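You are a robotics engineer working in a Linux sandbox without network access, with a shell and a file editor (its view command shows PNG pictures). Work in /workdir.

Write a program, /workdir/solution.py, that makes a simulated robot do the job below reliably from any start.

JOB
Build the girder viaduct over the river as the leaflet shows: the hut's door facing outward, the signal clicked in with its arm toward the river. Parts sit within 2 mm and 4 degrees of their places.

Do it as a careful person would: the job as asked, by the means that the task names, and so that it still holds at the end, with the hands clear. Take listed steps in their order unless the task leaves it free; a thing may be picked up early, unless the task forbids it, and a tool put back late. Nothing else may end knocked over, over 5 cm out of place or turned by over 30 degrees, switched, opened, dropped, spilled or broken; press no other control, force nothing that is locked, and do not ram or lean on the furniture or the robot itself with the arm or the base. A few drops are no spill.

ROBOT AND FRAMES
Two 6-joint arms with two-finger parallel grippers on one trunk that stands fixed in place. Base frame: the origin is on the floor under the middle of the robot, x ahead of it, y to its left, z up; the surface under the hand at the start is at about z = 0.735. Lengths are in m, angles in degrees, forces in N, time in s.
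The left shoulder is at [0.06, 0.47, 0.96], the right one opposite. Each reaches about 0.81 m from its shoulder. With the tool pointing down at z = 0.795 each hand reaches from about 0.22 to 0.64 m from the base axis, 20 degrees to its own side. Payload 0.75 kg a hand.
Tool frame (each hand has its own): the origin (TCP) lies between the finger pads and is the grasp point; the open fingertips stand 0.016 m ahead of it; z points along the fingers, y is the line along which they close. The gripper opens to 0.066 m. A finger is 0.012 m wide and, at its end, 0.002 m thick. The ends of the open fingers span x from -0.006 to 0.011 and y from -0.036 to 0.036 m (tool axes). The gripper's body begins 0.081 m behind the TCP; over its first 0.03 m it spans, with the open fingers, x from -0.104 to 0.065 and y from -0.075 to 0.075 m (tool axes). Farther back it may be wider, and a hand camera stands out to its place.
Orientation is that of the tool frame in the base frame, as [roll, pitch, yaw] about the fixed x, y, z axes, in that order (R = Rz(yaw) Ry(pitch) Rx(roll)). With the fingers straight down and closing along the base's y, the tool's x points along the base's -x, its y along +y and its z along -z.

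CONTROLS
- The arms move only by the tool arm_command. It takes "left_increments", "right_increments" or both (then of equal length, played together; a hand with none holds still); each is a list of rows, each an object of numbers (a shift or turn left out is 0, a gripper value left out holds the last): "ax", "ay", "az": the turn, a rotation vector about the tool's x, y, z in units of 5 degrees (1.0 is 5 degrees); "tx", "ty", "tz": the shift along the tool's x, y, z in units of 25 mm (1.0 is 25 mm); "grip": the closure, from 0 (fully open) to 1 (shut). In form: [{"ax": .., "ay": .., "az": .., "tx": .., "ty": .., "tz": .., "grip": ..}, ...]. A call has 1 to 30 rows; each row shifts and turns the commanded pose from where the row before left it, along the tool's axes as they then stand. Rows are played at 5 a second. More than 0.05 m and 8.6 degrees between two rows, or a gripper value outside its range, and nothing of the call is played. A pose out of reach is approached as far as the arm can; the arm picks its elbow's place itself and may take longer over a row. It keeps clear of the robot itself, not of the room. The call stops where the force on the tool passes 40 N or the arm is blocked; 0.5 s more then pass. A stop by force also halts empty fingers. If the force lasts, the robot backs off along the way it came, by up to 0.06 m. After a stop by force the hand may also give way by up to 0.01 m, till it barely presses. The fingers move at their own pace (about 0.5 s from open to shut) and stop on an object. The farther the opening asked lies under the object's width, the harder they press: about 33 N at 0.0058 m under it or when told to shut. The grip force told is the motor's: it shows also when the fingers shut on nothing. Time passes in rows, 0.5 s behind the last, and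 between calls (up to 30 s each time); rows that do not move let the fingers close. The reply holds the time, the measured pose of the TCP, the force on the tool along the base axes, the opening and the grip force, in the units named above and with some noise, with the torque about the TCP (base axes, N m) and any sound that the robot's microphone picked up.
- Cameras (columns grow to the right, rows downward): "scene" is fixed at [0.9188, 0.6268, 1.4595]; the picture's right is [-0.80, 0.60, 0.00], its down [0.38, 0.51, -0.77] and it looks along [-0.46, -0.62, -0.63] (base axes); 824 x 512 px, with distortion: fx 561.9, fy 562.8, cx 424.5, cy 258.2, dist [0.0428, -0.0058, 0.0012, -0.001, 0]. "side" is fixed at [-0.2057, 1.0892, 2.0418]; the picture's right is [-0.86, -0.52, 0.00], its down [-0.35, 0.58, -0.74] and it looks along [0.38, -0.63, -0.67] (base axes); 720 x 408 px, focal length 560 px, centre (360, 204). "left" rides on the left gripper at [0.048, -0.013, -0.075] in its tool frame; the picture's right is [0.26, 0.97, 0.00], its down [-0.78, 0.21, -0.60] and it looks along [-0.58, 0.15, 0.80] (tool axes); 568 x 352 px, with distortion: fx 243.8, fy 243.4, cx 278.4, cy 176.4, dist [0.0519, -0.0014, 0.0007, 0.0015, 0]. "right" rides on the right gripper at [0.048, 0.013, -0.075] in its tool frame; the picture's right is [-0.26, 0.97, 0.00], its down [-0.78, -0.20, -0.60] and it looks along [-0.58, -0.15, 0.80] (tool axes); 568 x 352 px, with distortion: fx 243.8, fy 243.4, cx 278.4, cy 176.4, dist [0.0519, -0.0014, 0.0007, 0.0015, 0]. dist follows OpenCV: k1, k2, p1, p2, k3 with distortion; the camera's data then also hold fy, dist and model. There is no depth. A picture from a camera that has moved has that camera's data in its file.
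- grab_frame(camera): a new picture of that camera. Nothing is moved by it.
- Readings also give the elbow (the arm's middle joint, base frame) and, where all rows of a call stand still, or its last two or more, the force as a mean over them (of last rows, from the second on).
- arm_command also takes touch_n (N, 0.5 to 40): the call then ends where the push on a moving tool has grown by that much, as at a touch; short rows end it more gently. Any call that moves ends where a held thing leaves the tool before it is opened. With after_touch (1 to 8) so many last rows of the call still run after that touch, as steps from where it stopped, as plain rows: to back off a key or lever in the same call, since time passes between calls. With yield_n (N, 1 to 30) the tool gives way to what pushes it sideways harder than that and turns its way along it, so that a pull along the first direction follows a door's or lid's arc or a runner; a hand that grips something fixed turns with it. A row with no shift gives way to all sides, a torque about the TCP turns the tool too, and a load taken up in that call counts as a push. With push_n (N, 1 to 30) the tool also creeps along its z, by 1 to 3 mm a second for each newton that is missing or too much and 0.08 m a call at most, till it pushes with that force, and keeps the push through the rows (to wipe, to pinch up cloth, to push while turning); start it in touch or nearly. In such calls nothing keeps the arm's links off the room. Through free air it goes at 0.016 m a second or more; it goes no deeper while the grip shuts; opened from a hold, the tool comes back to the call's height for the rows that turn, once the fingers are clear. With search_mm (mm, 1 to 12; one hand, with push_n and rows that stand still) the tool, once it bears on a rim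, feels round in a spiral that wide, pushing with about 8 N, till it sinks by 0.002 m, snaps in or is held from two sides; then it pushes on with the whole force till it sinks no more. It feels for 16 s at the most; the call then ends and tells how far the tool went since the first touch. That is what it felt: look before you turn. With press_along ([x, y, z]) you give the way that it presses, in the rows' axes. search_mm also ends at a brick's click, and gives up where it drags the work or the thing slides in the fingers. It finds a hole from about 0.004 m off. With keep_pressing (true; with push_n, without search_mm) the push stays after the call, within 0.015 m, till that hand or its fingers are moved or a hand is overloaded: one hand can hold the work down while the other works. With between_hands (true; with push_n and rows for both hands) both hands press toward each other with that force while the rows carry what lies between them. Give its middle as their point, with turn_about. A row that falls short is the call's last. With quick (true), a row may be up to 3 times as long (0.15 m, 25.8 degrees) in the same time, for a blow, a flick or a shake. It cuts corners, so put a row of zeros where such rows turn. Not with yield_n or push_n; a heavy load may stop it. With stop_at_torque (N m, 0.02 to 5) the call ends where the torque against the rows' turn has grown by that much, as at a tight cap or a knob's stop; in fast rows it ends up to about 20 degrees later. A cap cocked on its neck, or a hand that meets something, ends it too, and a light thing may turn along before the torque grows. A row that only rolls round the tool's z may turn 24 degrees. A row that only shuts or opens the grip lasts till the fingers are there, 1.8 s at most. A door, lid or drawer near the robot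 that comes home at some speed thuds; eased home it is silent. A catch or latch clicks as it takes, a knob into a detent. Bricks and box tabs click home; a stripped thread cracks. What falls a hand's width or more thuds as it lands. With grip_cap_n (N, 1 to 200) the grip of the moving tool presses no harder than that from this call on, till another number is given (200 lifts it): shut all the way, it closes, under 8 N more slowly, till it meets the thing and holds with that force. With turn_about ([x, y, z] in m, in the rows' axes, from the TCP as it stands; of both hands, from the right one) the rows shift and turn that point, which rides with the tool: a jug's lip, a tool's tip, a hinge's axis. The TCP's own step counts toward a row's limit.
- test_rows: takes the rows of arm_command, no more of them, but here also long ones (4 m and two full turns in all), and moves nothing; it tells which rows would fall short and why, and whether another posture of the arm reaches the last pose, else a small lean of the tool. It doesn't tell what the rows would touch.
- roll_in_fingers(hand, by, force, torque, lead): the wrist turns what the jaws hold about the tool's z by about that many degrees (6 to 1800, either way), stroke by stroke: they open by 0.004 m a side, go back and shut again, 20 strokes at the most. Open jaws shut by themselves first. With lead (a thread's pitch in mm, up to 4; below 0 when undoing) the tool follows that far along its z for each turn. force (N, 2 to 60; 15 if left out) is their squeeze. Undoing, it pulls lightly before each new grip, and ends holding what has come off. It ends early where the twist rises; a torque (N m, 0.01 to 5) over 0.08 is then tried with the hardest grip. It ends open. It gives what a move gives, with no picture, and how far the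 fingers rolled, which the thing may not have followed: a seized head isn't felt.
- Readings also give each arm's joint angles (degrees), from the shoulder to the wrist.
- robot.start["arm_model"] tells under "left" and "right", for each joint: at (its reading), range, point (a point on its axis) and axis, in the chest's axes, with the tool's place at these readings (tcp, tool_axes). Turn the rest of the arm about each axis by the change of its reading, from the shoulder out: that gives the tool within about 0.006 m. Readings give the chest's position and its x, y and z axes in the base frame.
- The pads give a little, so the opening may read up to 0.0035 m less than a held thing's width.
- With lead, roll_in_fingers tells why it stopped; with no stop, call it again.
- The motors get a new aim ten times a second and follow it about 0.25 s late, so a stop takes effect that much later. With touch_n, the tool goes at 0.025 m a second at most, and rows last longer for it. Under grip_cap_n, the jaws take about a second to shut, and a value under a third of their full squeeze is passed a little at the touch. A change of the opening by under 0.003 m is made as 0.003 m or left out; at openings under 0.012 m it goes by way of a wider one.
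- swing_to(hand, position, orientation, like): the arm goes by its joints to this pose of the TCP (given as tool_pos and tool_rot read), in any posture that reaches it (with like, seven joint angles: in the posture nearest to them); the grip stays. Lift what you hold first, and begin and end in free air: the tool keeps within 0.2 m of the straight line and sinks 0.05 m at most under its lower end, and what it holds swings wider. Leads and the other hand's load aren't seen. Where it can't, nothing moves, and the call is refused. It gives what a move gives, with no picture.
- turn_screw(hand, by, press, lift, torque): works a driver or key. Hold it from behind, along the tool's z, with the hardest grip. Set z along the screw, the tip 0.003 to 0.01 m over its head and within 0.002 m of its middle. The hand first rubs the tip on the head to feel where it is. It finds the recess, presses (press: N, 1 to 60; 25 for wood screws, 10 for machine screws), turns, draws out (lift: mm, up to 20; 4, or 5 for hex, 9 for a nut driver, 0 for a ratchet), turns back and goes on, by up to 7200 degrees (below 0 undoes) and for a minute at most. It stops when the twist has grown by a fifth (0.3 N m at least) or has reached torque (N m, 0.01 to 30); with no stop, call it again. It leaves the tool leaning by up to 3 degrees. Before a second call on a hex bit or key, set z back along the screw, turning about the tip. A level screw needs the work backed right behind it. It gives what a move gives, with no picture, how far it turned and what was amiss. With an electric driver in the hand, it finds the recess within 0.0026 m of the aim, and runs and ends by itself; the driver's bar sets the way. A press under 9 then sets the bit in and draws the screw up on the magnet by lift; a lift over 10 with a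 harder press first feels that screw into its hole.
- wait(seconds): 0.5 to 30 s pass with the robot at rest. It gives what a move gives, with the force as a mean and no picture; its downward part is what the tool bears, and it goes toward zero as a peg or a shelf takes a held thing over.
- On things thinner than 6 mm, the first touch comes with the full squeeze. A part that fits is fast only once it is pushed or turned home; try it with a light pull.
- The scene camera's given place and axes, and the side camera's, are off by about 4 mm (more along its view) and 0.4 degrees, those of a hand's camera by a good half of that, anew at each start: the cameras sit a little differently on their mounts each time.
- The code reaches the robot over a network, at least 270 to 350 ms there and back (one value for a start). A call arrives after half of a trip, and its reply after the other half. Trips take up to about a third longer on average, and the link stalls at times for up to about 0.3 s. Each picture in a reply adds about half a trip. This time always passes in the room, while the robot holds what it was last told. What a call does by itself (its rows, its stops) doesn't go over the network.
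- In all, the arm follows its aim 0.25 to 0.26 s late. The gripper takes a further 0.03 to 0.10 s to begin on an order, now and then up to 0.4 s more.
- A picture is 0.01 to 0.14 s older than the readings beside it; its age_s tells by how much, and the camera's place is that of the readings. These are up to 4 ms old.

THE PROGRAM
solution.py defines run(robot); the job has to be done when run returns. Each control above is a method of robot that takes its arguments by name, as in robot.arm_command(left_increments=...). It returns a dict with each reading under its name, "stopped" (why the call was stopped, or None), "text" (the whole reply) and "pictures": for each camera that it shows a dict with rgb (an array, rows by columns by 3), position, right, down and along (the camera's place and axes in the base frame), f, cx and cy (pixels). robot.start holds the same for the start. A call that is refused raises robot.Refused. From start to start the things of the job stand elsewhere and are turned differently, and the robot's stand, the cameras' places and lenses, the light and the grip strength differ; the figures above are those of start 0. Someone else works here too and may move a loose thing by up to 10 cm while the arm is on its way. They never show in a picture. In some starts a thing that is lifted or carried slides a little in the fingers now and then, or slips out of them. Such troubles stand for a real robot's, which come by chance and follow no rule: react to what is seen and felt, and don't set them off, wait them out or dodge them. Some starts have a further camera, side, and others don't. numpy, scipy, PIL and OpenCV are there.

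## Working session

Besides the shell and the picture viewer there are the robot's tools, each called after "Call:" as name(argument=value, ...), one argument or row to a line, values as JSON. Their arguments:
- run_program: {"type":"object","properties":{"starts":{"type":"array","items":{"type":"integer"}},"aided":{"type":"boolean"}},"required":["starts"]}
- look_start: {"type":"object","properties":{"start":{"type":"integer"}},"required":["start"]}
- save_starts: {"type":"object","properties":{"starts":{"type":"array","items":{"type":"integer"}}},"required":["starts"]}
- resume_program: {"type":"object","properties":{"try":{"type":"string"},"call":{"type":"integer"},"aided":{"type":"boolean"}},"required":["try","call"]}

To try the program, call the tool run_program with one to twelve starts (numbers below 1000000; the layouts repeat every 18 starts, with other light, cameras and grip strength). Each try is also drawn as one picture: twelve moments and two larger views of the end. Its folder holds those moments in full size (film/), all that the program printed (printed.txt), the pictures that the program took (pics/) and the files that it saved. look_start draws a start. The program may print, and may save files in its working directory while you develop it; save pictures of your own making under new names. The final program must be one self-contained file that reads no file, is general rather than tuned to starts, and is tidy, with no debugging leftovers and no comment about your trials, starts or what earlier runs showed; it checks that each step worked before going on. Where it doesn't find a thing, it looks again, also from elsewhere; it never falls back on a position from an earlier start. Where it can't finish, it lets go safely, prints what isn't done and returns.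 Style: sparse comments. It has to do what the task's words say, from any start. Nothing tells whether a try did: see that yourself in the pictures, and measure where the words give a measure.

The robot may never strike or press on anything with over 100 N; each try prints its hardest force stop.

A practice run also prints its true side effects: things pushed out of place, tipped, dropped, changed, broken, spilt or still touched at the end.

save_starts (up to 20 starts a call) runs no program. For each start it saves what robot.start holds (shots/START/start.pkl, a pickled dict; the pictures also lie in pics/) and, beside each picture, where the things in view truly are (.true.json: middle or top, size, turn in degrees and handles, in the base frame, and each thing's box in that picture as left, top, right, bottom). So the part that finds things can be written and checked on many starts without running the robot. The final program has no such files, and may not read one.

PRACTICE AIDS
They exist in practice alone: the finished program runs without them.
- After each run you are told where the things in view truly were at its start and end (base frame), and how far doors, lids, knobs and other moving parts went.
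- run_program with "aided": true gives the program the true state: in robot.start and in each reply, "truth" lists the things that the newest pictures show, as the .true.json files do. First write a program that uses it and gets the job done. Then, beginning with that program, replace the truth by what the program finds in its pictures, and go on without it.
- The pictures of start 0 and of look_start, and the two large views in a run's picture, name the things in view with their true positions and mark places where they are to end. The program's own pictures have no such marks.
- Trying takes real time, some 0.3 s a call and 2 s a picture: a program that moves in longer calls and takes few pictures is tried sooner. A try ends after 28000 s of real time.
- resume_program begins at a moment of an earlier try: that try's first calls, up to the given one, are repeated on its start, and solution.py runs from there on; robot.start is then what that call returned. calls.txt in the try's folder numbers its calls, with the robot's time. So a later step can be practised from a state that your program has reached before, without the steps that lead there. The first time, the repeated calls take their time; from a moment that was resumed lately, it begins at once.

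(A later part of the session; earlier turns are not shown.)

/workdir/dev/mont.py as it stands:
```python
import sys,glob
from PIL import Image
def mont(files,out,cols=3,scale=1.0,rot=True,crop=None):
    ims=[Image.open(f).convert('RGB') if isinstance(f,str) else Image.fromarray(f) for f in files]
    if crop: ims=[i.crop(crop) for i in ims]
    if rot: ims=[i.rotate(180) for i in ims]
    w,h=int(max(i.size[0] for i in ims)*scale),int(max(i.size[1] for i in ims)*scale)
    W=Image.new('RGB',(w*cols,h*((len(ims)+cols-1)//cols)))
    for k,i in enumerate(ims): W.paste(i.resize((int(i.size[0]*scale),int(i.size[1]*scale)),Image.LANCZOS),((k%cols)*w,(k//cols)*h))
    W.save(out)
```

```bash
cd /workdir; cat dev/hooks.py dev/lib.py dev/pk.py dev/sum.sh dev/ov.py; ls runs | tail -15; ls runs/024_start32 | head -30
```

```text
import pickle, time, traceback, io, copy
np.set_printoptions(suppress=True, precision=1, linewidth=200)
FITS = []; SPENT = {}
TAPE, RECS, T0 = [], [], [time.time(), 0.0]
def degs(d): return " ".join("%.1f" % x for x in np.r_[d[:3], d[3:] / DEG])
def DESC(p):
    out = ['%s w%.0f c%s' % (a.hand[0], p.widths[k], np.round(apply(p.poses[k], PINCH[None])[0]).astype(int).tolist()) for a, k, _ in p.legs]
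    if p.legs:
        a, k, _ = p.legs[-1]; T = p.end @ p.poses[k]
        out.append('lean %.0f tilt %.0f lee %.0f gap %.0f' % (np.linalg.norm(offset(p.end, p.goal)[3:]) / DEG, np.arccos(-T[2, 2]) / DEG, leeway(a.solve(T)) / DEG, p.gap))
    return ' > '.join(out) + ' cost %.1f' % p.cost
def LOG(*a):
    with open("log.txt", "a") as f:
        print("%4d %5.0f %4.0f" % (len(TAPE), T0[1], time.time() - T0[0]), *[round(float(x), 2) if isinstance(x, (float, np.floating)) else x for x in a], file=f)
def REC(*a): RECS.append(copy.deepcopy(a))
class Pk(pickle.Pickler):
    def persistent_id(self, o):
        if isinstance(o, Model):
            for k, m in list(MODELS.items()) + [(("F", s), m) for s, m in FINGERS.items()] + [(("P", s), m) for s, m in PALMS.items()] + [(("U", 0), UPPER_ARM), (("L", 0), FOREARM)]:
                if m is o: return ("model", k)
        if isinstance(o, type) and globals().get(o.__name__) is o and o.__module__ == Model.__module__: return ("class", o.__name__)
        if isinstance(o, Proxy): return ("none", 0)
    def reducer_override(self, o):
        if isinstance(o, View):
            d = dict(o.__dict__, distances=None, maps={}); d["rgb"] = o.rgb.astype(np.float16)
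            return (object.__new__, (View,), d)
        return NotImplemented
def DUMP(name, o):
    with open(name + ".pkl", "wb") as f: Pk(f).dump(o)
    LOG("dumped", name)
class Proxy:
    def __init__(s, robot): s._r = robot; s.start = robot.start; s.Refused = robot.Refused
    def __getattr__(s, name):
        f = getattr(s._r, name)
        def call(**k):
            if time.time() - T0[0] > LIMIT[0]: raise SystemError("dev time limit")
            t = time.time(); r = f(**k); t = time.time() - t; T0[1] = r.get("clock", T0[1])
            with open("tape.bin", "ab") as o: pickle.dump((name, k, r, t), o)
            TAPE.append((name, k, {a: b for a, b in r.items() if a != "pictures"})); SPENT[name] = SPENT.get(name, 0) + t; return r
        return call
class Unpk(pickle.Unpickler):
    def persistent_load(self, p):
        if p[0] == "none": return None
        if p[0] == "class": return globals()[p[1]]
        k = p[1]
        return MODELS[k] if isinstance(k, str) else {"F": FINGERS, "P": PALMS, "U": [UPPER_ARM], "L": [FOREARM]}[k[0]][k[1]]
def LOAD(f, robot):
    rig = Unpk(open("/workdir/runs/" + f + ".pkl", "rb")).load(); rig.robot = robot
    for v in getattr(rig, "lenses", {}).values(): v.rgb = v.rgb.astype(np.float32)
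    if not hasattr(rig, "lenses"):
        st = pickle.load(open("/workdir/shots/%d/start.pkl" % (int(f.split("/")[0].split("start")[1]) % 18), "rb"))
        rig.lenses = {h: View(st["pictures"][h]) for h in HANDS}; rig.spotter, rig.snapped, rig.clock, rig.fixtures = None, False, 0, rig.clutter
        for a in rig.arms.values(): a.dip = 0
        for b in rig.world.parts: b.unwanted, b.excused = False, 0
    return rig
def wrapped(inner):
    def run(robot):
        T0[0] = time.time(); TAPE.clear(); RECS.clear()
        try: inner(Proxy(robot))
        except Exception:
            LOG(traceback.format_exc()); print(traceback.format_exc()[-350:])
        finally:
            LOG("end, MB", __import__("resource").getrusage(0).ru_maxrss // 1024, "cpu", time.process_time(), {k: int(v) for k, v in SPENT.items()}); pickle.dump((robot.start, TAPE), open("tape.pkl", "wb")); pickle.dump(RECS, open("recs.pkl", "wb"))
    return run
def SHOW(w, v):
    im = (255 * (cv2.resize(v.rgb, None, fx=2, fy=2, interpolation=cv2.INTER_CUBIC).clip(0, 255) / 255) ** .75).astype(np.uint8)
    for _, e, _ in w.sight(v, v.camera, w.bodies()):
        for q, c in zip(e.pixel, e.measure(2.5).match(np.zeros(len(e)), .8)[0]):
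            cv2.circle(im, tuple(((q + .5) * 8 - 2).astype(int)), 4, (255, 0, 255) if c > .4 else (0, 255, 255), -1, cv2.LINE_AA, 2)
    cv2.imwrite("o%04d.jpg" % len(TAPE), im[..., ::-1], [1, 88])
def TRUE(w, body):
    T = [t for t in TAPE[-1][2].get("truth", []) if t["name"].split()[-1] == body.kind.split()[-1]]
    c = apply(body.pose, body.model.middle[None])[0]
    if T:
        t = min(T, key=lambda t: np.linalg.norm(np.array(t["centre"]) * 1000 - c))
        LOG("   true", t["centre"], t["yaw"], t["tilt"], "est", c, np.arctan2(body.pose[1, 0], body.pose[0, 0]) / DEG, np.arccos(min(1, body.pose[2, 2])) / DEG)

import fcntl, ctypes, gc
def gated(inner):
    def search(self, centre=None, *a):
        f = None
        while f is None and centre is None:
            for k in range(3):
                g = open("/tmp/gate%d" % k, "w")
                try: fcntl.flock(g, fcntl.LOCK_EX | fcntl.LOCK_NB); f = g; break
                except OSError: g.close()
            else: __import__("select").select([], [], [], 2)
        try: return inner(self, centre, *a)
        finally:
            FITS[:] = []; gc.collect(); ctypes.CDLL("libc.so.6").malloc_trim(0)
            if f: f.close()
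    return search
Builder.search = gated(Builder.search)
LIMIT = [6000]
import sys,pickle,os,time,glob,json
D='/workdir/'
for f in sorted(glob.glob(D+'src/*.py')): exec(compile(open(f).read(),f,'exec'))
np.set_printoptions(suppress=True,precision=2,linewidth=190)
sys.path.insert(0,D+'dev')
from mont import mont
def draw(v,E,box=None,s=1):
    x0,y0,x1,y1=box or (0,0,*v.size); im=cv2.resize(v.rgb[y0:y1,x0:x1],None,fx=s,fy=s,interpolation=cv2.INTER_CUBIC); im=(255*(im.clip(0,255)/255)**.75).astype(np.uint8)
    for e in E:
        w=e.match(np.zeros(len(e)),.8)[0] if hasattr(e,'credit') else np.ones(len(e))
        for q,c in zip(e.pixel,w): cv2.circle(im,tuple(((q-(x0,y0)+.5)*s*4-2).astype(int)),3 if s<1.6 else 5,(255,0,255) if c>.4 else (0,255,255),-1,cv2.LINE_AA,2)
    return im
def overlay(w,v,cam,box=None,s=1):
    return draw(v,[e.measure(2.5) for _,e,_ in w.sight(v,cam,w.bodies())],box,s)
def deg(d): return np.r_[d[:3],d[3:]/DEG]
NAMES={'long track deck':'long deck','short track deck':'short deck','brick hut':'hut','semaphore signal':'signal'}
def truth(s):
    th={}
    for f in glob.glob(D+f'shots/{s%18}/pics/000_*.true.json'):
        for t in json.load(open(f))['things']: th[(t['name'],tuple(t['centre']))]=t
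    return [dict(t,kind=NAMES.get(t['name'],t['name']),p=np.array(t['centre'])*1000) for k,t in sorted(th.items())]
RIV={0:(605,-50),1:(505,0),7:(505,0),2:(555,50),17:(555,50),3:(505,50),4:(505,50),5:(505,50),13:(505,50),6:(505,100),8:(455,-50),9:(555,0),10:(555,0),11:(605,150),12:(555,100),14:(555,150),15:(505,-50),16:(505,-50)}
LOG=print
def start_of(s): return pickle.load(open(D+f'shots/{s}/start.pkl','rb'))
def REC(*a): pass
def DUMP(*a): pass
class Unpk(pickle.Unpickler):
    def persistent_load(self,p):
        if p[0]=='none': return None
        if p[0]=='class': return globals()[p[1]]
        k=p[1]
        return MODELS[k] if isinstance(k,str) else {'F':FINGERS,'P':PALMS,'U':[UPPER_ARM],'L':[FOREARM]}[k[0]][k[1]]
def load(f):
    return Unpk(open(f,'rb')).load()
def thaw(views):
    for v in views: v.rgb=v.rgb.astype(np.float32); v.grain=np.median(np.linalg.norm((v.rgb[::4, 2::2] - v.rgb[::4, :-2:2]) @ CHANNELS.T, axis=2))
    return views
def survey_of(d):
    w,V=load(d+'/survey.pkl'); thaw(V)
    st,tape=pickle.load(open(d+'/tape.pkl','rb')); P=[r['pictures'][k['camera']] for n,k,r in tape if n=='grab_frame']
    for v,p in zip(V,P):
        old=v.pose
        if v.camera in HANDS:
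            a=w.arms[v.camera]; q=inverse(shifted(given_pose(p)@inv(a.mount),-a.shoulder)); v.pose=a.pose(q)@a.camera.local
            v.arms=[(m,v.pose@inv(old)@T) for m,T in v.arms]
    return w,V
FITS=[]
def SHOW(*a): pass
def TRUE(*a): pass
def tape_of(run,upto=10**9):
    T=[]
    with open(D+f'runs/{run}/tape.bin','rb') as f:
        while len(T)<upto:
            try: T.append(pickle.load(f))
            except EOFError: break
    return T
def views_at(w,T,calls):
    V=[]
    for i,(n,k,r,_) in enumerate(T[:max(calls)],1):
        if n!='grab_frame': w.read(r)
        if i in calls:
            v=View(r['pictures'][k['camera']]); v.camera=k['camera']; w.observe(v,v.camera); v.arms=w.moving(v.camera); V.append(v)
    return V
import sys,re
# pk.py run a b : one line per peck
d,a,b=sys.argv[1],int(sys.argv[2]),int(sys.argv[3]); line=''
for l in open('/workdir/runs/%s/log.txt'%d):
    p=l.split(None,3)
    if len(p)<4 or not p[0].isdigit() or not a<=int(p[0])<=b: continue
    t=p[3].strip(); w=t.split()
    if w[0]=='top':
        if 'P[' in line or 'L[' in line: print(line); line=''
        line+=' %s T[%s]'%(p[0],' '.join(w[4:7]))
    elif w[0]=='proud': line+=' P[%s| %s]'%(w[1],' '.join(w[2:]))
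    elif w[0] in('8.5',): line+=' L[%s]'%' '.join(w[1:3])
    elif w[0]=='2.5': line+=' (%s)'%' '.join(w[1:4])
    elif w[0]=='look' or w[0][0].isdigit(): pass
    else:
        if line: print(line); line=''
        print(p[0],t[:150])
print(line)
#!/bin/bash
# compact summary of runs: dev/sum.sh 022
for d in /workdir/runs/$1*; do python - $d <<'P'
import sys,re
d=sys.argv[1]; out=[]
for l in open(d+'/log.txt'):
    p=l.split(None,3)
    if len(p)<4: continue
    t=p[3].strip()
    if t.startswith('IN '): out.append(''.join(x[0] for x in t.split('after')[0].split()[1:])+t.split('after')[1].split()[0])
    elif t.startswith(('TROUBLE','HEARD','suspect','end, MB')) or 'Error' in l: out.append('[%s %s]'%(p[0],t.replace('TROUBLE the ','!')[:70]) if not t.startswith('end') else '[%s calls, %s s, real %s, %s]'%(p[0],p[1],p[2],t[5:20]))
    elif t.startswith('search') and 'missing []' not in t: out.append('[%s miss %s]'%(p[0],t.split('missing')[1][:60]))
print(d.split('/')[-1],' '.join(out)[:int(__import__('os').environ.get('W',900))])
P
done
import sys,cv2,numpy as np
# ov.py run x0,y0,x1,y1 scale cols n...
d=sys.argv[1]; x0,y0,x1,y1=map(int,sys.argv[2].split(',')); s=float(sys.argv[3]); cols=int(sys.argv[4]); ims=[]
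for n in sys.argv[5:]:
    im=cv2.imread('/workdir/runs/%s/o%04d.jpg'%(d,int(n)))[y0:y1,x0:x1]; im=cv2.resize(im,None,fx=s,fy=s,interpolation=cv2.INTER_AREA if s<1 else cv2.INTER_CUBIC)
    cv2.putText(im,n,(4,16),0,.55,(0,255,255),1); ims.append(im)
while len(ims)%cols: ims.append(0*ims[0])
cv2.imwrite('/tmp/v.png',np.vstack([np.hstack(ims[i:i+cols]) for i in range(0,len(ims),cols)]))
023_start4
023_start5
023_start6
023_start7
023_start9
024_start18
024_start21
024_start26
024_start28
024_start29
024_start31
024_start32
024_start33
024_start34
024_start35
calls.txt
clutter.png
film
film.png
log.txt
o0004.jpg
o0007.jpg
o0011.jpg
o0014.jpg
o0017.jpg
o0021.jpg
o0025.jpg
o0030.jpg
o0034.jpg
o0038.jpg
o0041.jpg
o0044.jpg
o0047.jpg
o0051.jpg
o0055.jpg
o0058.jpg
o0066.jpg
o0071.jpg
o0079.jpg
o0083.jpg
o0088.jpg
o0096.jpg
o0101.jpg
o0110.jpg
o0117.jpg
```

```bash
cd /workdir; python dev/pk.py 024_start32 200 1400 | cut -c1-210 | head -90
```

```text
206 shut 25.1 26.0 [0.6 0.4 0.1] 62.0
212 PLAN [3] abutment  l w25 c[-6, 13, 54] > lean 0 tilt 50 lee 7 gap 7 cost 1.6
 218 T[-0.2 -0.5 0.0] L[-1.2 -0.4] (-0.2 0.3 1.2) P[0.93| -0.2 0.3 0.8 0.2 -0.1 -0.1]
225 IN abutment after 1 trim [-0.1  0.1  0. ]
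229 verified abutment 1
229 misfit -0.1 0.2 0.4 -0.1 -0.2 -0.2
229 dumped s4
229 PLAN [4] long girder  l w8 c[0, 0, 11] > lean 0 tilt 20 lee 16 gap 7 cost 0.1
237 shut 6.8 8 [0.2 0.3 0.8] 36.0
240 PLAN [4] long girder  l w7 c[0, 0, 9] > lean 0 tilt 20 lee 16 gap 7 cost 0.1
 245 T[-0.2 -0.2 -0.1] L[-0.5 0.9] (0.0 -0.5 2.3) P[2.77| -0.3 -0.6 2.2 -0.5 0.5 -0.1]
252 IN long girder after 1 trim [-0.2  0.1  0. ]
256 rethought long girder 4 0.68 0.8 -0.9 1.8 4.8 2.5 3.6 -0.2
263 verified long girder 1
263 misfit 1.4 0.3 -0.0 -0.1 -2.3 -0.3
263 dumped s5
263 PLAN [5] long girder  l w8 c[50, 0, 11] > lean 0 tilt 30 lee 27 gap 7 cost 10.6
272 shut 6.8 8 [-0.8  0.1  0.3] 36.0
275 PLAN [5] long girder  l w7 c[51, 0, 9] > r w8 c[-24, 0, 11] > l w8 c[0, 0, 11] > lean 0 tilt 10 lee 18 gap 7 cost 24.3
294 shut 6.8 8.0 [-0.9 -1.   0. ] 75.0
301 PLAN [5] long girder  r w7 c[-24, 1, 14] > l w8 c[0, 0, 11] > lean 0 tilt 10 lee 18 gap 7 cost 12.2
308 rethought long girder None 0.52 0.71 -6.7 -0.2 -10.9 -2.3 1.6 3.3
308 TROUBLE the long girder has moved
308 PLAN [5] long girder  r w7 c[-17, 1, 2] > l w8 c[12, 0, 11] > lean 0 tilt 10 lee 20 gap 7 cost 12.4
313 rethought long girder None 0.57 0.69 -0.2 0.0 2.7 -0.3 0.2 -0.7
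317 rethought long girder None 0.55 0.75 -3.7 0.2 -6.2 -1.1 -0.2 2.2
323 shut 6.8 8.0 [ 1.4  1.2 -0.3] 49.0
329 PLAN [5] long girder  l w7 c[9, 0, 15] > lean 0 tilt 9 lee 21 gap 7 cost 0.0
 333 T[-0.5 0.3 -0.2] L[-0.5 -0.6] (-1.5 0.2 3.4) P[3.48| -1.4 0.2 2.9 -0.6 0.3 0.1] P[3.5| -1.1 -0.8 2.6 -0.8 0.4 0.1] P[5.2| -0.3 -1.6 3.6 -1.5 0.2 0.2]
 349 T[-1.2 -0.3 0.0] 350 T[0.1 0.3 0.0] L[-0.2 1.0] (1.0 -1.1 7.6)
 358 T[0.4 0.1 -0.3] 359 T[0.1 0.3 0.0] L[-0.7 0.5] (1.0 -0.3 7.1)
372 rethought long girder None 0.5 0.71 -6.9 -3.3 4.1 6.2 -3.0 0.1
 372 T[3.3 -4.5 1.0] 373 T[0.0 -0.6 0.0] L[-0.9 1.6] (-0.7 0.1 4.7)
382 rethought long girder None 0.32 0.66 -0.3 -1.2 1.1 0.6 -3.2 1.5
 P[5.95| -0.9 -3.0 5.7 -0.2 -1.3 -1.9]
385 rethought long girder None 0.58 0.77 2.6 0.8 -3.5 -3.7 2.4 -1.1
387 rethought long girder None 0.55 0.67 4.7 -0.0 1.1 0.0 2.4 5.3
 387 T[-2.2 2.2 -4.1] 388 T[-0.1 0.2 -0.2] L[-0.1 1.6] (1.7 -1.2 5.5)
396 rethought long girder None 0.55 0.73 0.0 -0.8 -9.1 -0.8 11.5 -2.1
398 rethought long girder None 0.39 0.67 -4.0 -0.9 8.1 5.3 -6.8 1.5
 398 T[1.1 -3.9 5.0] 399 T[-0.2 -0.2 0.1] L[-0.3 0.6] (0.6 1.6 2.0)
408 rethought long girder None 0.48 0.66 0.9 -0.6 0.0 -0.8 -1.7 0.9
 P[1.79| 0.9 0.5 1.0 -0.7 -0.2 -0.7]
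408 IN long girder after 6 trim [-0.1  0.7  0. ]
414 verified long girder 1
414 misfit -0.3 -0.4 0.0 -0.2 -0.0 -0.0
414 dumped s6
414 PLAN [6] short girder  l w8 c[0, 0, 11] > lean 0 tilt 0 lee 19 gap 7 cost 0.0
422 shut 6.8 8 [-0.2  0.4  0.3] 36.0
425 PLAN [6] short girder  l w7 c[1, 0, 10] > lean 0 tilt 3 lee 23 gap 7 cost 0.0
 429 T[-0.4 0.2 -0.3] L[-2.5 0.9] (-1.5 0.9 0.1) P[0.11| -1.1 0.9 -0.0 0.1 1.0 -0.6]
441 IN short girder after 1 trim [-0.2  0.1  0. ]
445 verified short girder 1
445 misfit 0.2 0.3 0.2 0.2 0.0 -0.3
445 dumped s7
445 PLAN [7] short girder  l w8 c[0, 0, 11] > lean 0 tilt 10 lee 22 gap 7 cost 1.4
454 shut 6.8 8 [ 0.6  0.  -0.1] 36.0
457 PLAN [7] short girder  l w7 c[1, 0, 11] > lean 0 tilt 11 lee 21 gap 7 cost 0.7
 461 T[0.3 -0.5 0.5] 462 T[-0.1 -0.0 -0.2] L[-1.3 0.0] (0.5 0.2 2.7) P[4.68| 0.8 0.4 3.1 2.0 -0.9 -0.0] P[1.78| 1.0 1.3 1.5 0.3 -1.1 0.0]
477 IN short girder after 1 trim [-0.2  0.1  0. ]
481 verified short girder 1
481 misfit 0.4 0.2 0.2 -0.2 0.4 -0.1
481 dumped s8
481 PLAN [8] short girder  l w8 c[0, 0, 11] > lean 4 tilt 30 lee 6 gap 7 cost 5.2
491 shut 6.8 8 [-0.  -0.7  0.5] 49.0
494 PLAN [8] short girder  l w7 c[0, 0, 11] > lean 4 tilt 31 lee 9 gap 7 cost 2.5
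 498 T[-0.2 0.3 -0.2] 504 T[1.8 0.7 0.1] 505 T[-0.0 -0.2 0.1] L[-0.5 0.8] (-0.6 -0.7 3.7) P[3.26| -1.2 -1.1 2.7 -0.7 0.0 -0.0] P[2.84| -1.0 -1.6 1.8 -1.3 0.6 -0.1]
520 IN short girder after 2 trim [-0.2  0.1  0. ]
524 verified short girder 1
524 misfit 0.3 -0.2 0.0 0.1 0.2 -0.0
524 dumped s9
524 PLAN [9] short girder  l w8 c[22, 0, 11] > lean 0 tilt 20 lee 9 gap 7 cost 2.7
532 shut 6.8 8 [-0.3  0.7  0.2] 36.0
535 PLAN [9] short girder  l w7 c[22, 0, 11] > lean 4 tilt 17 lee 10 gap 7 cost 3.0
 539 T[-0.5 0.2 -0.4] 540 T[0.1 -0.1 0.0] L[-0.1 -0.4]
551 rethought tall pier 0 0.48 0.71 -1.7 0.1 0.2 0.1 0.3 -0.2
551 rethought abutment 3 0.25 0.72 -1.2 1.3 -0.4 -0.3 -1.0 0.3
551 rethought long girder 5 0.17 0.64 -2.1 -1.3 1.7 -0.4 0.8 -0.2
551 rethought short girder 8 0.15 0.77 -2.3 0.0 1.5 -0.1 -0.8 -0.1
551 rethought short girder 7 0.35 0.68 -1.0 -4.7 2.0 -1.1 0.0 0.1
 551 T[-1.2 -1.7 -0.3] 552 T[-0.1 -0.1 0.1]
558 rethought short girder 8 0.38 0.61 -2.3 -0.5 3.4 -1.3 1.9 -1.9
 L[0.4 1.6] (0.6 -1.8 8.2)
 565 T[0.8 1.6 0.1] 566 T[-0.1 -0.1 -0.1]
572 rethought short girder 8 0.07 0.73 1.1 -2.0 1.8 -0.6 -0.6 -0.8
 L[0.9 1.2] (1.5 0.4 7.5)
582 rethought tall pier 0 0.41 0.76 -1.3 0.5 0.3 0.4 -0.0 -0.4
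582 rethought long girder 5 0.16 0.64 -2.0 -1.5 1.8 -0.1 0.4 -0.2
582 rethought short girder 8 0.13 0.79 -1.6 0.1 2.0 -0.1 -1.0 -1.2
582 rethought short girder 7 0.32 0.68 -0.8 -5.0 1.8 -1.2 0.3 -0.1
```

```bash
cd /workdir; python dev/pk.py 024_start32 583 1400 | cut -c1-200 | head -90; grep -n "" runs/024_start32/printed.txt | tail -12 | cut -c1-300
```

```text
584 rethought long girder 5 0.39 0.63 19.5 -4.6 6.2 -0.5 -0.1 -0.6
584 rethought short girder None 0.42 0.74 -0.6 -2.2 1.8 1.6 -5.4 0.4
 584 T[5.7 -3.0 -0.4] 585 T[0.1 0.3 -0.1] L[0.3 -0.2] (1.5 -0.5 5.9)
 602 T[1.3 -0.3 -0.1] 603 T[-0.6 -1.6 -0.2] 604 T[0.2 0.6 -0.0]
610 rethought short girder None 0.6 0.76 1.5 1.1 -1.6 -3.5 4.1 -1.3
615 rethought long girder 5 0.29 0.77 1.6 -4.6 3.8 -0.7 0.9 1.8
617 rethought long girder 5 0.31 0.59 22.3 -3.3 4.5 -3.5 -2.4 -3.5
 617 T[1.2 1.3 -0.1] 618 T[0.1 -0.0 0.2]
624 rethought long girder 5 0.42 0.78 0.8 -2.6 5.1 -0.2 0.9 1.1
631 rethought long girder 5 0.35 0.63 24.1 -5.0 3.1 -1.3 -3.8 -2.2
631 rethought short girder None 0.49 0.69 -1.8 -1.5 0.6 1.5 -4.3 -0.5
 631 T[1.5 -1.1 1.3] 632 T[-1.0 -1.2 0.1] 633 T[0.1 0.1 0.1]
639 rethought short girder None 0.62 0.78 1.8 0.6 -1.8 -2.4 2.9 -1.0
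 646 T[0.6 0.5 0.1] L[-2.3 1.3] (-0.5 -0.8 6.4)
 663 T[0.1 0.2 -0.3]
676 rethought long girder 5 0.32 0.6 20.7 -5.8 5.1 1.9 -0.9 1.6
 676 T[0.3 0.3 -0.1] 689 T[0.3 0.3 -0.0] 697 T[0.4 0.4 -0.2] 705 T[-0.1 0.5 -0.2] L[0.7 0.0] (0.9 -0.5 5.8)
720 rethought long girder 5 0.06 0.75 -1.8 -5.6 0.9 3.5 -0.4 -1.2
 722 T[0.0 0.5 -0.0]
728 rethought long girder 5 0.15 0.73 -1.6 -5.6 3.7 2.0 0.1 -1.4
734 rethought long girder 5 0.4 0.79 -0.9 1.0 0.1 -1.7 -0.0 -0.9
 736 T[0.6 0.6 0.0] L[-2.1 1.7] (0.2 -0.9 6.1)
 753 T[-0.1 0.3 -0.1] 766 T[-0.1 0.1 -0.1] 774 T[0.8 -0.1 0.1] L[0.2 0.3] (2.0 -0.9 7.1)
 791 T[0.3 0.7 -0.0] 804 T[0.5 0.4 0.2] 817 T[0.2 0.5 0.1] 831 T[0.4 0.8 -0.0]
835 STOP left out of reach chest axes: [[1.0, 0.0, 0.0], [0.0, 1.0, 0.0], [0.0, 0.0, 1.0]]
835 TROUBLE the left arm stopped: out of reach
835 PLAN [9] short girder  l w7 c[22, 1, 10] > lean 4 tilt 20 lee 9 gap 7 cost 11.5
 841 T[0.1 0.4 0.2] 845 T[-3.7 0.2 0.5] 846 T[-0.8 -1.2 0.2] 847 T[0.1 0.8 -0.3]
857 rethought low pier 1 0.35 0.56 -0.5 -0.5 -0.1 -1.1 -0.0 0.8
857 rethought long girder 5 0.43 0.75 0.9 -3.9 3.2 -0.2 0.1 1.9
857 rethought short girder 8 0.08 0.79 -2.2 1.9 2.6 -1.3 0.6 0.1
 857 T[0.4 0.4 -0.4]
863 rethought short girder 8 0.14 0.8 0.0 1.2 2.2 -0.2 -7.0 -0.1
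869 rethought low pier 1 0.3 0.55 0.6 0.8 0.3 2.8 -0.3 -7.7
869 rethought short girder 8 0.17 0.8 -1.0 -0.0 1.6 -0.1 -5.4 0.1
871 rethought short girder None 0.47 0.67 -3.6 -0.5 3.1 -1.1 -6.5 -0.9
 871 T[6.4 0.5 -0.1] 872 T[0.9 1.6 0.2] 873 T[-0.0 0.0 0.1]
881 rethought short girder None 0.61 0.74 -0.5 -0.4 0.2 0.8 -1.0 0.7
 886 T[-0.4 0.9 0.2] 887 T[-0.1 -0.2 0.0] L[-1.6 1.5] (0.8 1.9 1.7) P[1.67| 0.9 1.5 1.0 -0.8 -1.4 0.4]
903 IN short girder after 5 trim [-0.1  0.1  0. ]
909 verified short girder 1
909 misfit -0.1 0.5 0.2 -0.3 -0.1 -0.1
909 dumped s10
909 PLAN [10] long deck  l w44 c[0, 0, 5] > lean 0 tilt 10 lee 16 gap 7 cost 0.1
918 shut 42.9 44 [1.2 0.2 0.2] 36.0
921 PLAN [10] long deck  l w43 c[-1, 0, 5] > lean 0 tilt 10 lee 15 gap 7 cost 0.1
 926 T[0.1 0.1 -0.4] 927 T[-0.1 0.4 0.1] L[-0.5 0.3] (0.7 -0.1 3.5) P[3.59| 0.4 -0.2 3.2 -0.2 0.3 0.2] P[0.1| -0.1 0.2 -0.2 0.1 0.3 0.1]
937 IN long deck after 1 trim [-0.2  0.1  0. ]
941 verified long deck 1
941 misfit -0.6 0.1 -2.0 0.2 -3.9 0.0
941 dumped s11
941 PLAN [11] short deck  r w44 c[22, 0, 6] > l w44 c[-11, 0, 6] > lean 0 tilt 30 lee 29 gap 7 cost 12.6
952 shut 42.9 44 [ 0.2 -1.   0.1] 36.0
955 PLAN [11] short deck  r w43 c[22, 0, 5] > l w44 c[0, 0, 6] > lean 0 tilt 30 lee 29 gap 7 cost 12.1
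968 shut 42.9 44.0 [0.4 1.  0.8] 36.0
974 PLAN [11] short deck  l w43 c[1, 0, 5] > lean 0 tilt 30 lee 28 gap 7 cost 0.1
 978 T[-0.3 0.5 0.3] L[0.6 0.8] (0.3 1.1 2.9) P[2.67| 0.2 1.0 2.6 -0.1 0.1 0.3]
991 IN short deck after 1 trim [-0.2  0.1  0. ]
995 verified short deck 1
995 misfit 0.1 0.8 -0.2 -0.1 0.3 0.2
995 dumped s12
995 PLAN [12] short deck  r w44 c[-33, 0, 6] > l w44 c[0, 0, 6] > lean 0 tilt 40 lee 11 gap 7 cost 21.0
1006 shut 42.9 44 [ 1.2  0.9 -1.1] 49.0
1009 PLAN [12] short deck  r w43 c[-33, 0, 7] > l w44 c[0, 0, 6] > lean 0 tilt 40 lee 11 gap 7 cost 12.9
1022 shut 42.9 44.0 [-0.2 -0.8  0.6] 49.0
1028 PLAN [12] short deck  l w43 c[-1, 0, 6] > lean 0 tilt 40 lee 11 gap 7 cost 1.3
 1032 T[-0.2 0.3 -0.0]
1038 rethought long deck 10 0.48 0.77 0.3 -0.2 -0.3 1.9 -9.4 1.1
 L[0.3 0.1]
1041 rethought long deck 10 0.47 0.76 0.7 -0.2 -0.8 1.5 -9.2 0.8
 1044 T[-0.3 0.1 0.3] 1049 T[-0.2 0.1 -0.2]
1055 rethought long deck 10 0.49 0.77 0.8 -0.2 -0.8 1.4 -9.2 0.7
 L[-0.7 0.4]
1058 rethought long deck 10 0.44 0.79 1.1 -0.1 -1.4 0.9 -9.1 0.0
 1067 T[-0.7 -0.5 0.3]
1073 rethought long deck 10 0.47 0.76 1.4 -0.4 -1.2 1.4 -8.8 0.3
 L[1.7 0.0]
1078 rethought long deck 10 0.46 0.77 0.9 0.5 0.0 1.8 -9.1 0.2
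 1085 T[-0.5 -0.5 0.2]
1091 rethought long deck 10 0.49 0.75 0.7 0.3 0.2 2.0 -9.1 0.5
 L[1.4 0.5]
1096 rethought long deck 10 0.43 0.78 1.1 0.3 -0.3 1.6 -8.9 0.1
 (-1.6 -0.3 2.0)
1102 rethought long deck 10 0.39 0.78 0.1 1.3 0.5 1.7 -9.3 0.1
 P[2.75| -1.9 -0.6 1.8 -0.7 -1.0 0.1]
1104 IN short deck after 5 trim [-0.2  0.1  0. ]
1110 rethought long deck 10 0.49 0.76 3.7 -2.6 -4.6 0.1 -7.3 -1.0
1110 verified short deck 1
1110 misfit 0.4 -0.2 0.1 -0.2 0.2 -0.1
1110 dumped s13
1:Trying again: the long girder has moved
2:Trying again: the left arm stopped: out of reach
3:The viaduct is built.
```

View /workdir/runs/024_start32/film.png

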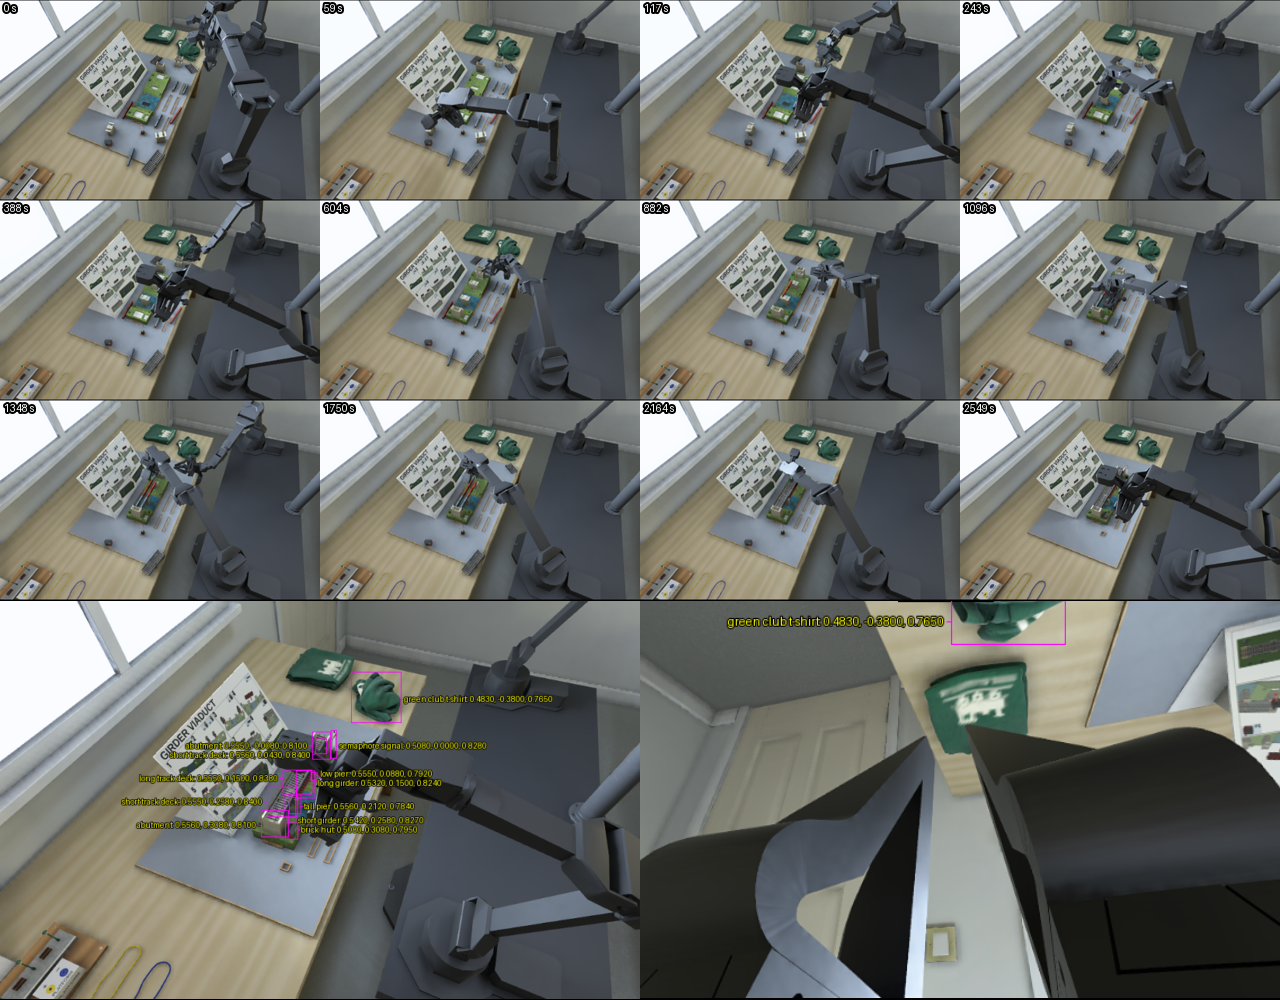

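```bash
cd /workdir; awk '$1>=535 && $1<=620' runs/024_start32/log.txt | cut -c1-190 | head -90; ls runs/024_start32/o05[3-9]* runs/024_start32/o06[0-2]* | xargs -n1 basename | tr '\n' ' '
```

```text
 535  1255 1743 look left 0.77 short girder 0.78 moved 1.5 -0.7 -0.8 1.6 3.5 -0.4 
 535  1255 1744 PLAN [9] short girder  l w7 c[22, 0, 11] > lean 4 tilt 17 lee 10 gap 7 cost 3.0
 538  1261 1750 look left 0.76 short girder 0.76 moved 1.4 -0.3 -1.5 0.5 2.1 -0.1 
 539  1266 1753    top 4.0 1.5 38.1 -0.5 0.2 -0.4
 540  1269 1756    top 4.9 1.2 37.2 0.1 -0.1 0.0
 541  1271 1757        34.5 4.4 1.7 33.1 0.1 -0.0 0.1
 542  1272 1758        31.5 4.2 1.3 32.6 0.1 -0.1 0.1
 543  1273 1759        28.5 3.1 1.6 27.9 0.1 -0.1 0.2
 544  1274 1760        20.5 1.3 -0.4 21.2 0.1 -0.2 0.2
 546  1276 1763 look left 0.77 short girder 0.77 moved 0.2 -0.2 -0.3 0.3 0.2 0.0 
 547  1279 1765        11.5 -0.1 0.1 14.6 -0.3 -0.6 0.3
 548  1280 1766        8.5 -0.1 -0.4 12.7 -0.4 -0.7 0.1
 551  1286 1774    rethought tall pier 0 0.48 0.71 -1.7 0.1 0.2 0.1 0.3 -0.2
 551  1286 1774    rethought abutment 3 0.25 0.72 -1.2 1.3 -0.4 -0.3 -1.0 0.3
 551  1286 1774    rethought long girder 5 0.17 0.64 -2.1 -1.3 1.7 -0.4 0.8 -0.2
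 551  1286 1774    rethought short girder 8 0.15 0.77 -2.3 0.0 1.5 -0.1 -0.8 -0.1
 551  1286 1774    rethought short girder 7 0.35 0.68 -1.0 -4.7 2.0 -1.1 0.0 0.1
 551  1286 1774 look left 0.55 short girder 0.73 moved 0.2 -0.2 -0.4 0.3 0.3 0.1 [('low pier', 0.27), ('abutment', 0.25), ('long girder', 0.17), ('short girder', 0.15), ('short girder', 0.35
 551  1286 1774    top 7.4 -0.7 54.9 -1.2 -1.7 -0.3
 552  1291 1779    top 4.2 2.2 39.2 -0.1 -0.1 0.1
 553  1293 1780        34.5 4.0 2.1 32.8 0.1 0.1 0.2
 554  1294 1781        31.5 3.7 1.4 31.9 0.1 0.1 0.2
 555  1295 1782        28.5 2.3 0.5 25.1 0.4 0.5 0.2
 556  1296 1784        20.5 -0.2 2.6 8.5 0.9 1.3 0.4
 558  1298 1788    rethought short girder 8 0.38 0.61 -2.3 -0.5 3.4 -1.3 1.9 -1.9
 558  1298 1788 look left 0.69 short girder 0.78 moved 0.1 -0.0 -0.0 -0.0 0.2 -0.2 [('short girder', 0.38)]
 559  1300 1792        11.5 -0.3 2.2 9.7 0.7 1.4 0.7
 560  1301 1794        8.5 0.4 1.6 11.1 0.6 1.2 0.8
 561  1302 1797        6 0.2 0.7 9.5 0.5 1.2 0.8
 562  1304 1800        2.5 0.6 -1.8 8.2 0.2 0.6 0.6
 565  1310 1809 look left 0.75 short girder 0.78 moved 0.1 0.1 -0.2 -0.3 0.1 -0.0 
 565  1310 1809    top 0.6 3.8 21.0 0.8 1.6 0.1
 566  1314 1812    top 3.6 2.4 41.7 -0.1 -0.1 -0.1
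 567  1316 1814        34.5 4.9 0.9 37.1 -0.2 -0.4 -0.1
 568  1317 1815        31.5 3.9 0.7 28.9 -0.1 -0.1 -0.1
 569  1318 1816        28.5 1.7 1.8 22.6 0.3 0.3 -0.1
 570  1320 1817        20.5 2.6 1.1 23.2 0.2 0.1 -0.1
 572  1321 1819    rethought short girder 8 0.07 0.73 1.1 -2.0 1.8 -0.6 -0.6 -0.8
 572  1321 1819 look left 0.68 short girder 0.76 moved 0.0 -0.0 -0.1 0.1 0.0 0.1 [('low pier', 0.34), ('short girder', 0.07)]
 573  1324 1821        11.5 1.2 1.2 13.4 0.1 0.0 -0.1
 574  1325 1823        8.5 0.9 1.2 8.1 0.1 0.0 0.1
 575  1326 1825        6 1.2 0.8 8.0 0.0 -0.2 0.0
 576  1328 1828        2.5 1.5 0.4 7.5 -0.2 -0.4 -0.0
 582  1348 1846    rethought tall pier 0 0.41 0.76 -1.3 0.5 0.3 0.4 -0.0 -0.4
 582  1348 1846    rethought long girder 5 0.16 0.64 -2.0 -1.5 1.8 -0.1 0.4 -0.2
 582  1348 1846    rethought short girder 8 0.13 0.79 -1.6 0.1 2.0 -0.1 -1.0 -1.2
 582  1348 1846    rethought short girder 7 0.32 0.68 -0.8 -5.0 1.8 -1.2 0.3 -0.1
 582  1348 1846 look left 0.58 short girder 0.74 moved 0.1 -0.1 -0.2 0.4 0.2 0.2 [('tall pier', 0.41), ('low pier', 0.27), ('long girder', 0.16), ('short girder', 0.13), ('short girder', 0.3
 584  1350 1850    rethought long girder 5 0.39 0.63 19.5 -4.6 6.2 -0.5 -0.1 -0.6
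 584  1350 1850    rethought short girder None 0.42 0.74 -0.6 -2.2 1.8 1.6 -5.4 0.4
 584  1350 1850 look right 0.73 short girder 0.74 moved -1.4 -2.2 2.7 1.7 -6.8 0.6 [('long girder', 0.39)]
 584  1350 1850    top 7.0 1.9 47.6 5.7 -3.0 -0.4
 585  1357 1855    top -4.8 0.6 32.7 0.1 0.3 -0.1
 586  1358 1856        34.5 -3.9 0.0 34.7 0.1 0.2 -0.3
 587  1359 1857        31.5 -4.2 0.2 33.7 0.1 0.2 -0.3
 588  1360 1857        28.5 -2.1 1.2 31.6 -0.0 -0.0 -0.2
 589  1362 1859        20.5 -2.2 1.4 19.5 0.3 0.4 -0.2
 591  1363 1861 look left 0.77 short girder 0.78 moved 1.0 1.3 -2.5 0.5 3.8 0.6 
 593  1366 1864 look right 0.72 short girder 0.72 moved -1.4 0.3 1.9 -0.1 -2.0 0.1 [('long girder', 0.35)]
 594  1368 1866        11.5 -0.3 -0.2 11.0 -1.6 -0.1 -0.6
 595  1370 1867        8.5 0.3 -0.2 9.1 -1.5 -0.0 -0.6
 596  1371 1868        6 0.8 -0.4 7.9 -1.5 -0.1 -0.7
 597  1372 1869        2.5 1.5 -0.5 5.9 -1.7 -0.3 -0.7
 600  1378 1875 look left 0.77 short girder 0.73 moved 0.6 -0.3 -0.6 0.7 1.2 0.1 
 602  1380 1878 look right 0.73 short girder 0.75 moved -1.3 0.0 1.3 0.3 -2.1 0.3 [('long girder', 0.36)]
 602  1380 1878    top 3.3 2.1 26.7 1.3 -0.3 -0.1
 603  1385 1882    top 6.4 -1.0 56.6 -0.6 -1.6 -0.2
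 604  1388 1884    top 4.3 3.9 36.0 0.2 0.6 -0.0
 605  1390 1885        34.5 3.0 1.7 29.5 0.3 0.9 -0.0
 606  1391 1886        31.5 3.3 1.3 29.9 0.2 0.8 0.0
 607  1392 1887        28.5 2.6 1.5 25.7 0.4 1.0 0.0
 608  1393 1888        20.5 1.7 2.2 13.1 0.9 1.5 0.2
 610  1395 1891    rethought short girder None 0.6 0.76 1.5 1.1 -1.6 -3.5 4.1 -1.3
 610  1395 1891 look left 0.78 short girder 0.76 moved 2.1 1.0 -2.2 -3.3 5.4 -1.5 
 612  1397 1894 look right 0.72 short girder 0.78 moved -2.3 -0.4 2.5 1.9 -4.0 1.0 [('long girder', 0.4)]
 615  1404 1905    rethought long girder 5 0.29 0.77 1.6 -4.6 3.8 -0.7 0.9 1.8
 615  1404 1905 look left 0.72 short girder 0.77 moved 1.1 0.2 -1.1 -0.9 2.0 -0.6 [('long girder', 0.29)]
 617  1406 1908    rethought long girder 5 0.31 0.59 22.3 -3.3 4.5 -3.5 -2.4 -3.5
 617  1406 1908 look right 0.72 short girder 0.78 moved -1.2 -0.3 0.9 1.0 -2.6 0.6 [('long girder', 0.31)]
 617  1406 1908    top 1.4 3.1 22.8 1.2 1.3 -0.1
 618  1412 1912    top 6.5 1.2 41.1 0.1 -0.0 0.2
 619  1413 1913        34.5 2.0 3.6 29.0 0.5 0.4 0.1
 620  1414 1914        31.5 2.4 3.0 29.6 0.4 0.2 0.2
o0535.jpg o0538.jpg o0546.jpg o0551.jpg o0558.jpg o0565.jpg o0572.jpg o0582.jpg o0584.jpg o0591.jpg o0593.jpg o0600.jpg o0602.jpg o0610.jpg o0612.jpg o0615.jpg o0617.jpg o0624.jpg o0626.jpg o0629.jpg 
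```

```bash
cd /workdir; python dev/ov.py 024_start32 0,0,1136,704 0.55 2 546 551 582 584 612 615
```

```text
(no output)
```

View /tmp/v.png

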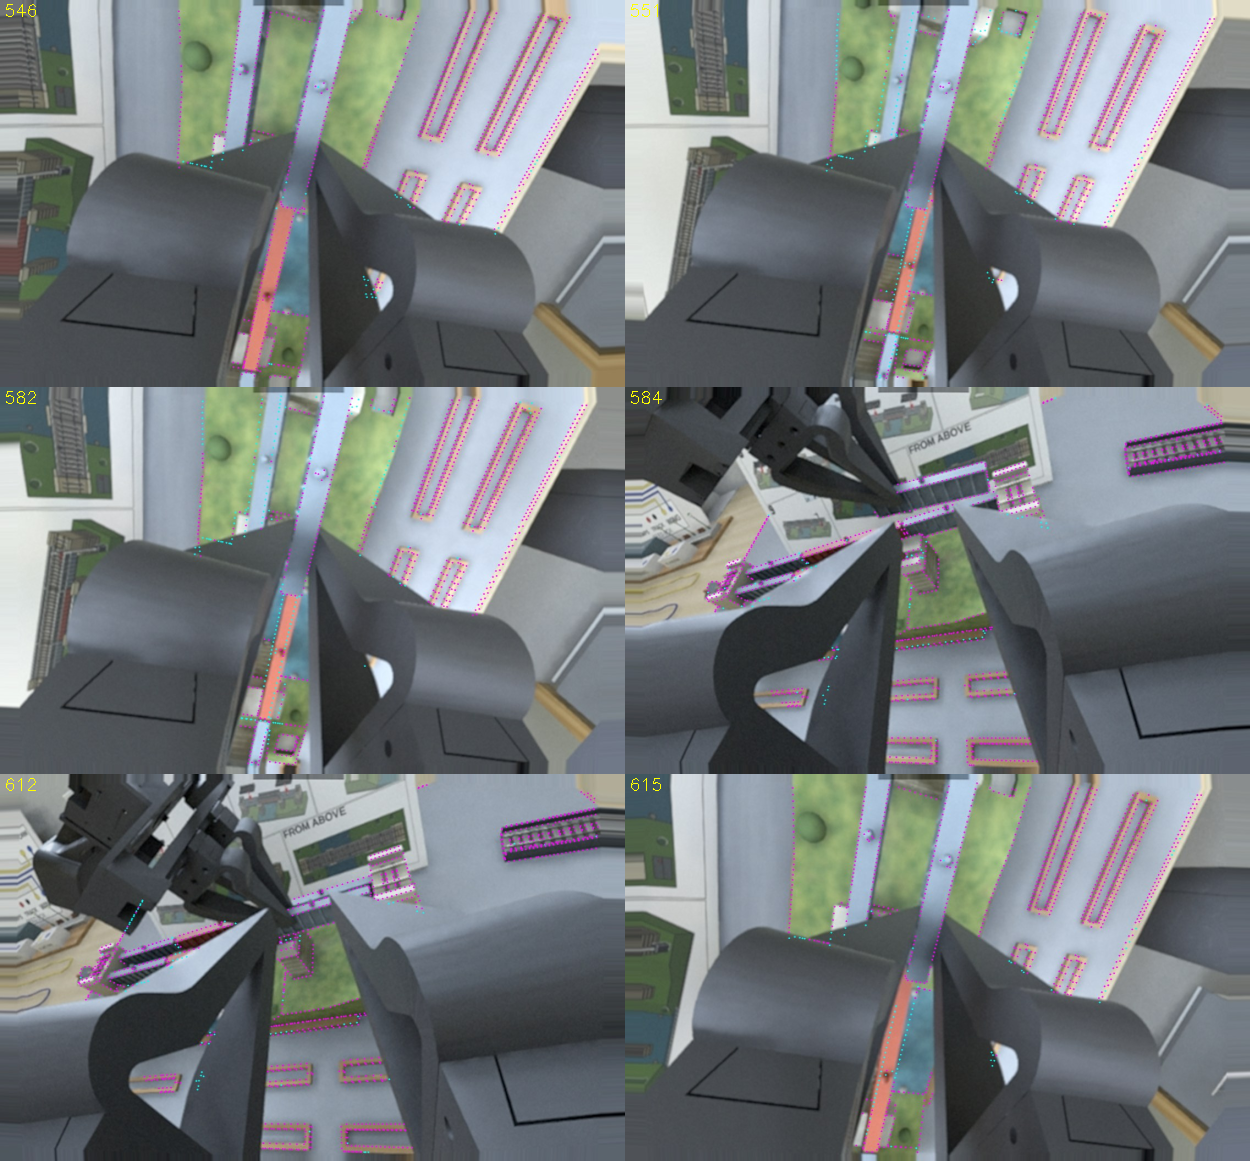

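```bash
cd /workdir; cat dev/jt.py; python dev/jt.py 024_start32 left 537 610 | cut -c1-200
```

```text
exec(open('/workdir/dev/lib.py').read())
# jt.py run hand a b : commanded vs measured joints
run,hand,a,b=sys.argv[1],sys.argv[2],int(sys.argv[3]),int(sys.argv[4])
st,T=pickle.load(open(D+f'runs/{run}/tape.pkl','rb'))[:2]
arm=Arm(hand,st); cmd=forward(arm.joints); prev=arm.joints; pc=arm.joints
for i,(n,k,r) in enumerate(T[:b],1):
    arm.read(r)
    if n=='arm_command' and hand+'_increments' in k:
        rows=k[hand+'_increments']
        for row in rows:
            d=np.array([row.get(x,0) for x in ROW]); cmd=cmd@frame(Rotation.from_rotvec(d[3:]*5*DEG).as_matrix(),d[:3]*25)
        if r['stopped'] or 'out of reach' in r['text']: cmd=forward(arm.joints)
        q=inverse(cmd)
        if i>=a: print(i,len(rows),'q',np.round(arm.joints/DEG).astype(int),'dcmd',(q-pc)/DEG,'dq',(arm.joints-prev)/DEG,'lag',(q-arm.joints)/DEG,'z %.1f'%forward(arm.joints)[2,3], r['stopped'] or '')
        pc=q; prev=arm.jointsTraceback (most recent call last):
  File "/workdir/dev/jt.py", line 7, in <module>
    arm.read(r)
    ~~~~~~~~^^^
  File "/workdir/src/f_arm.py", line 80, in read
    R = Rotation.from_euler("xyz", reply[self.hand + "_tool_rot"], degrees=True).as_matrix()
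                                   ~~~~~^^^^^^^^^^^^^^^^^^^^^^^^^
KeyError: 'left_tool_rot'
```

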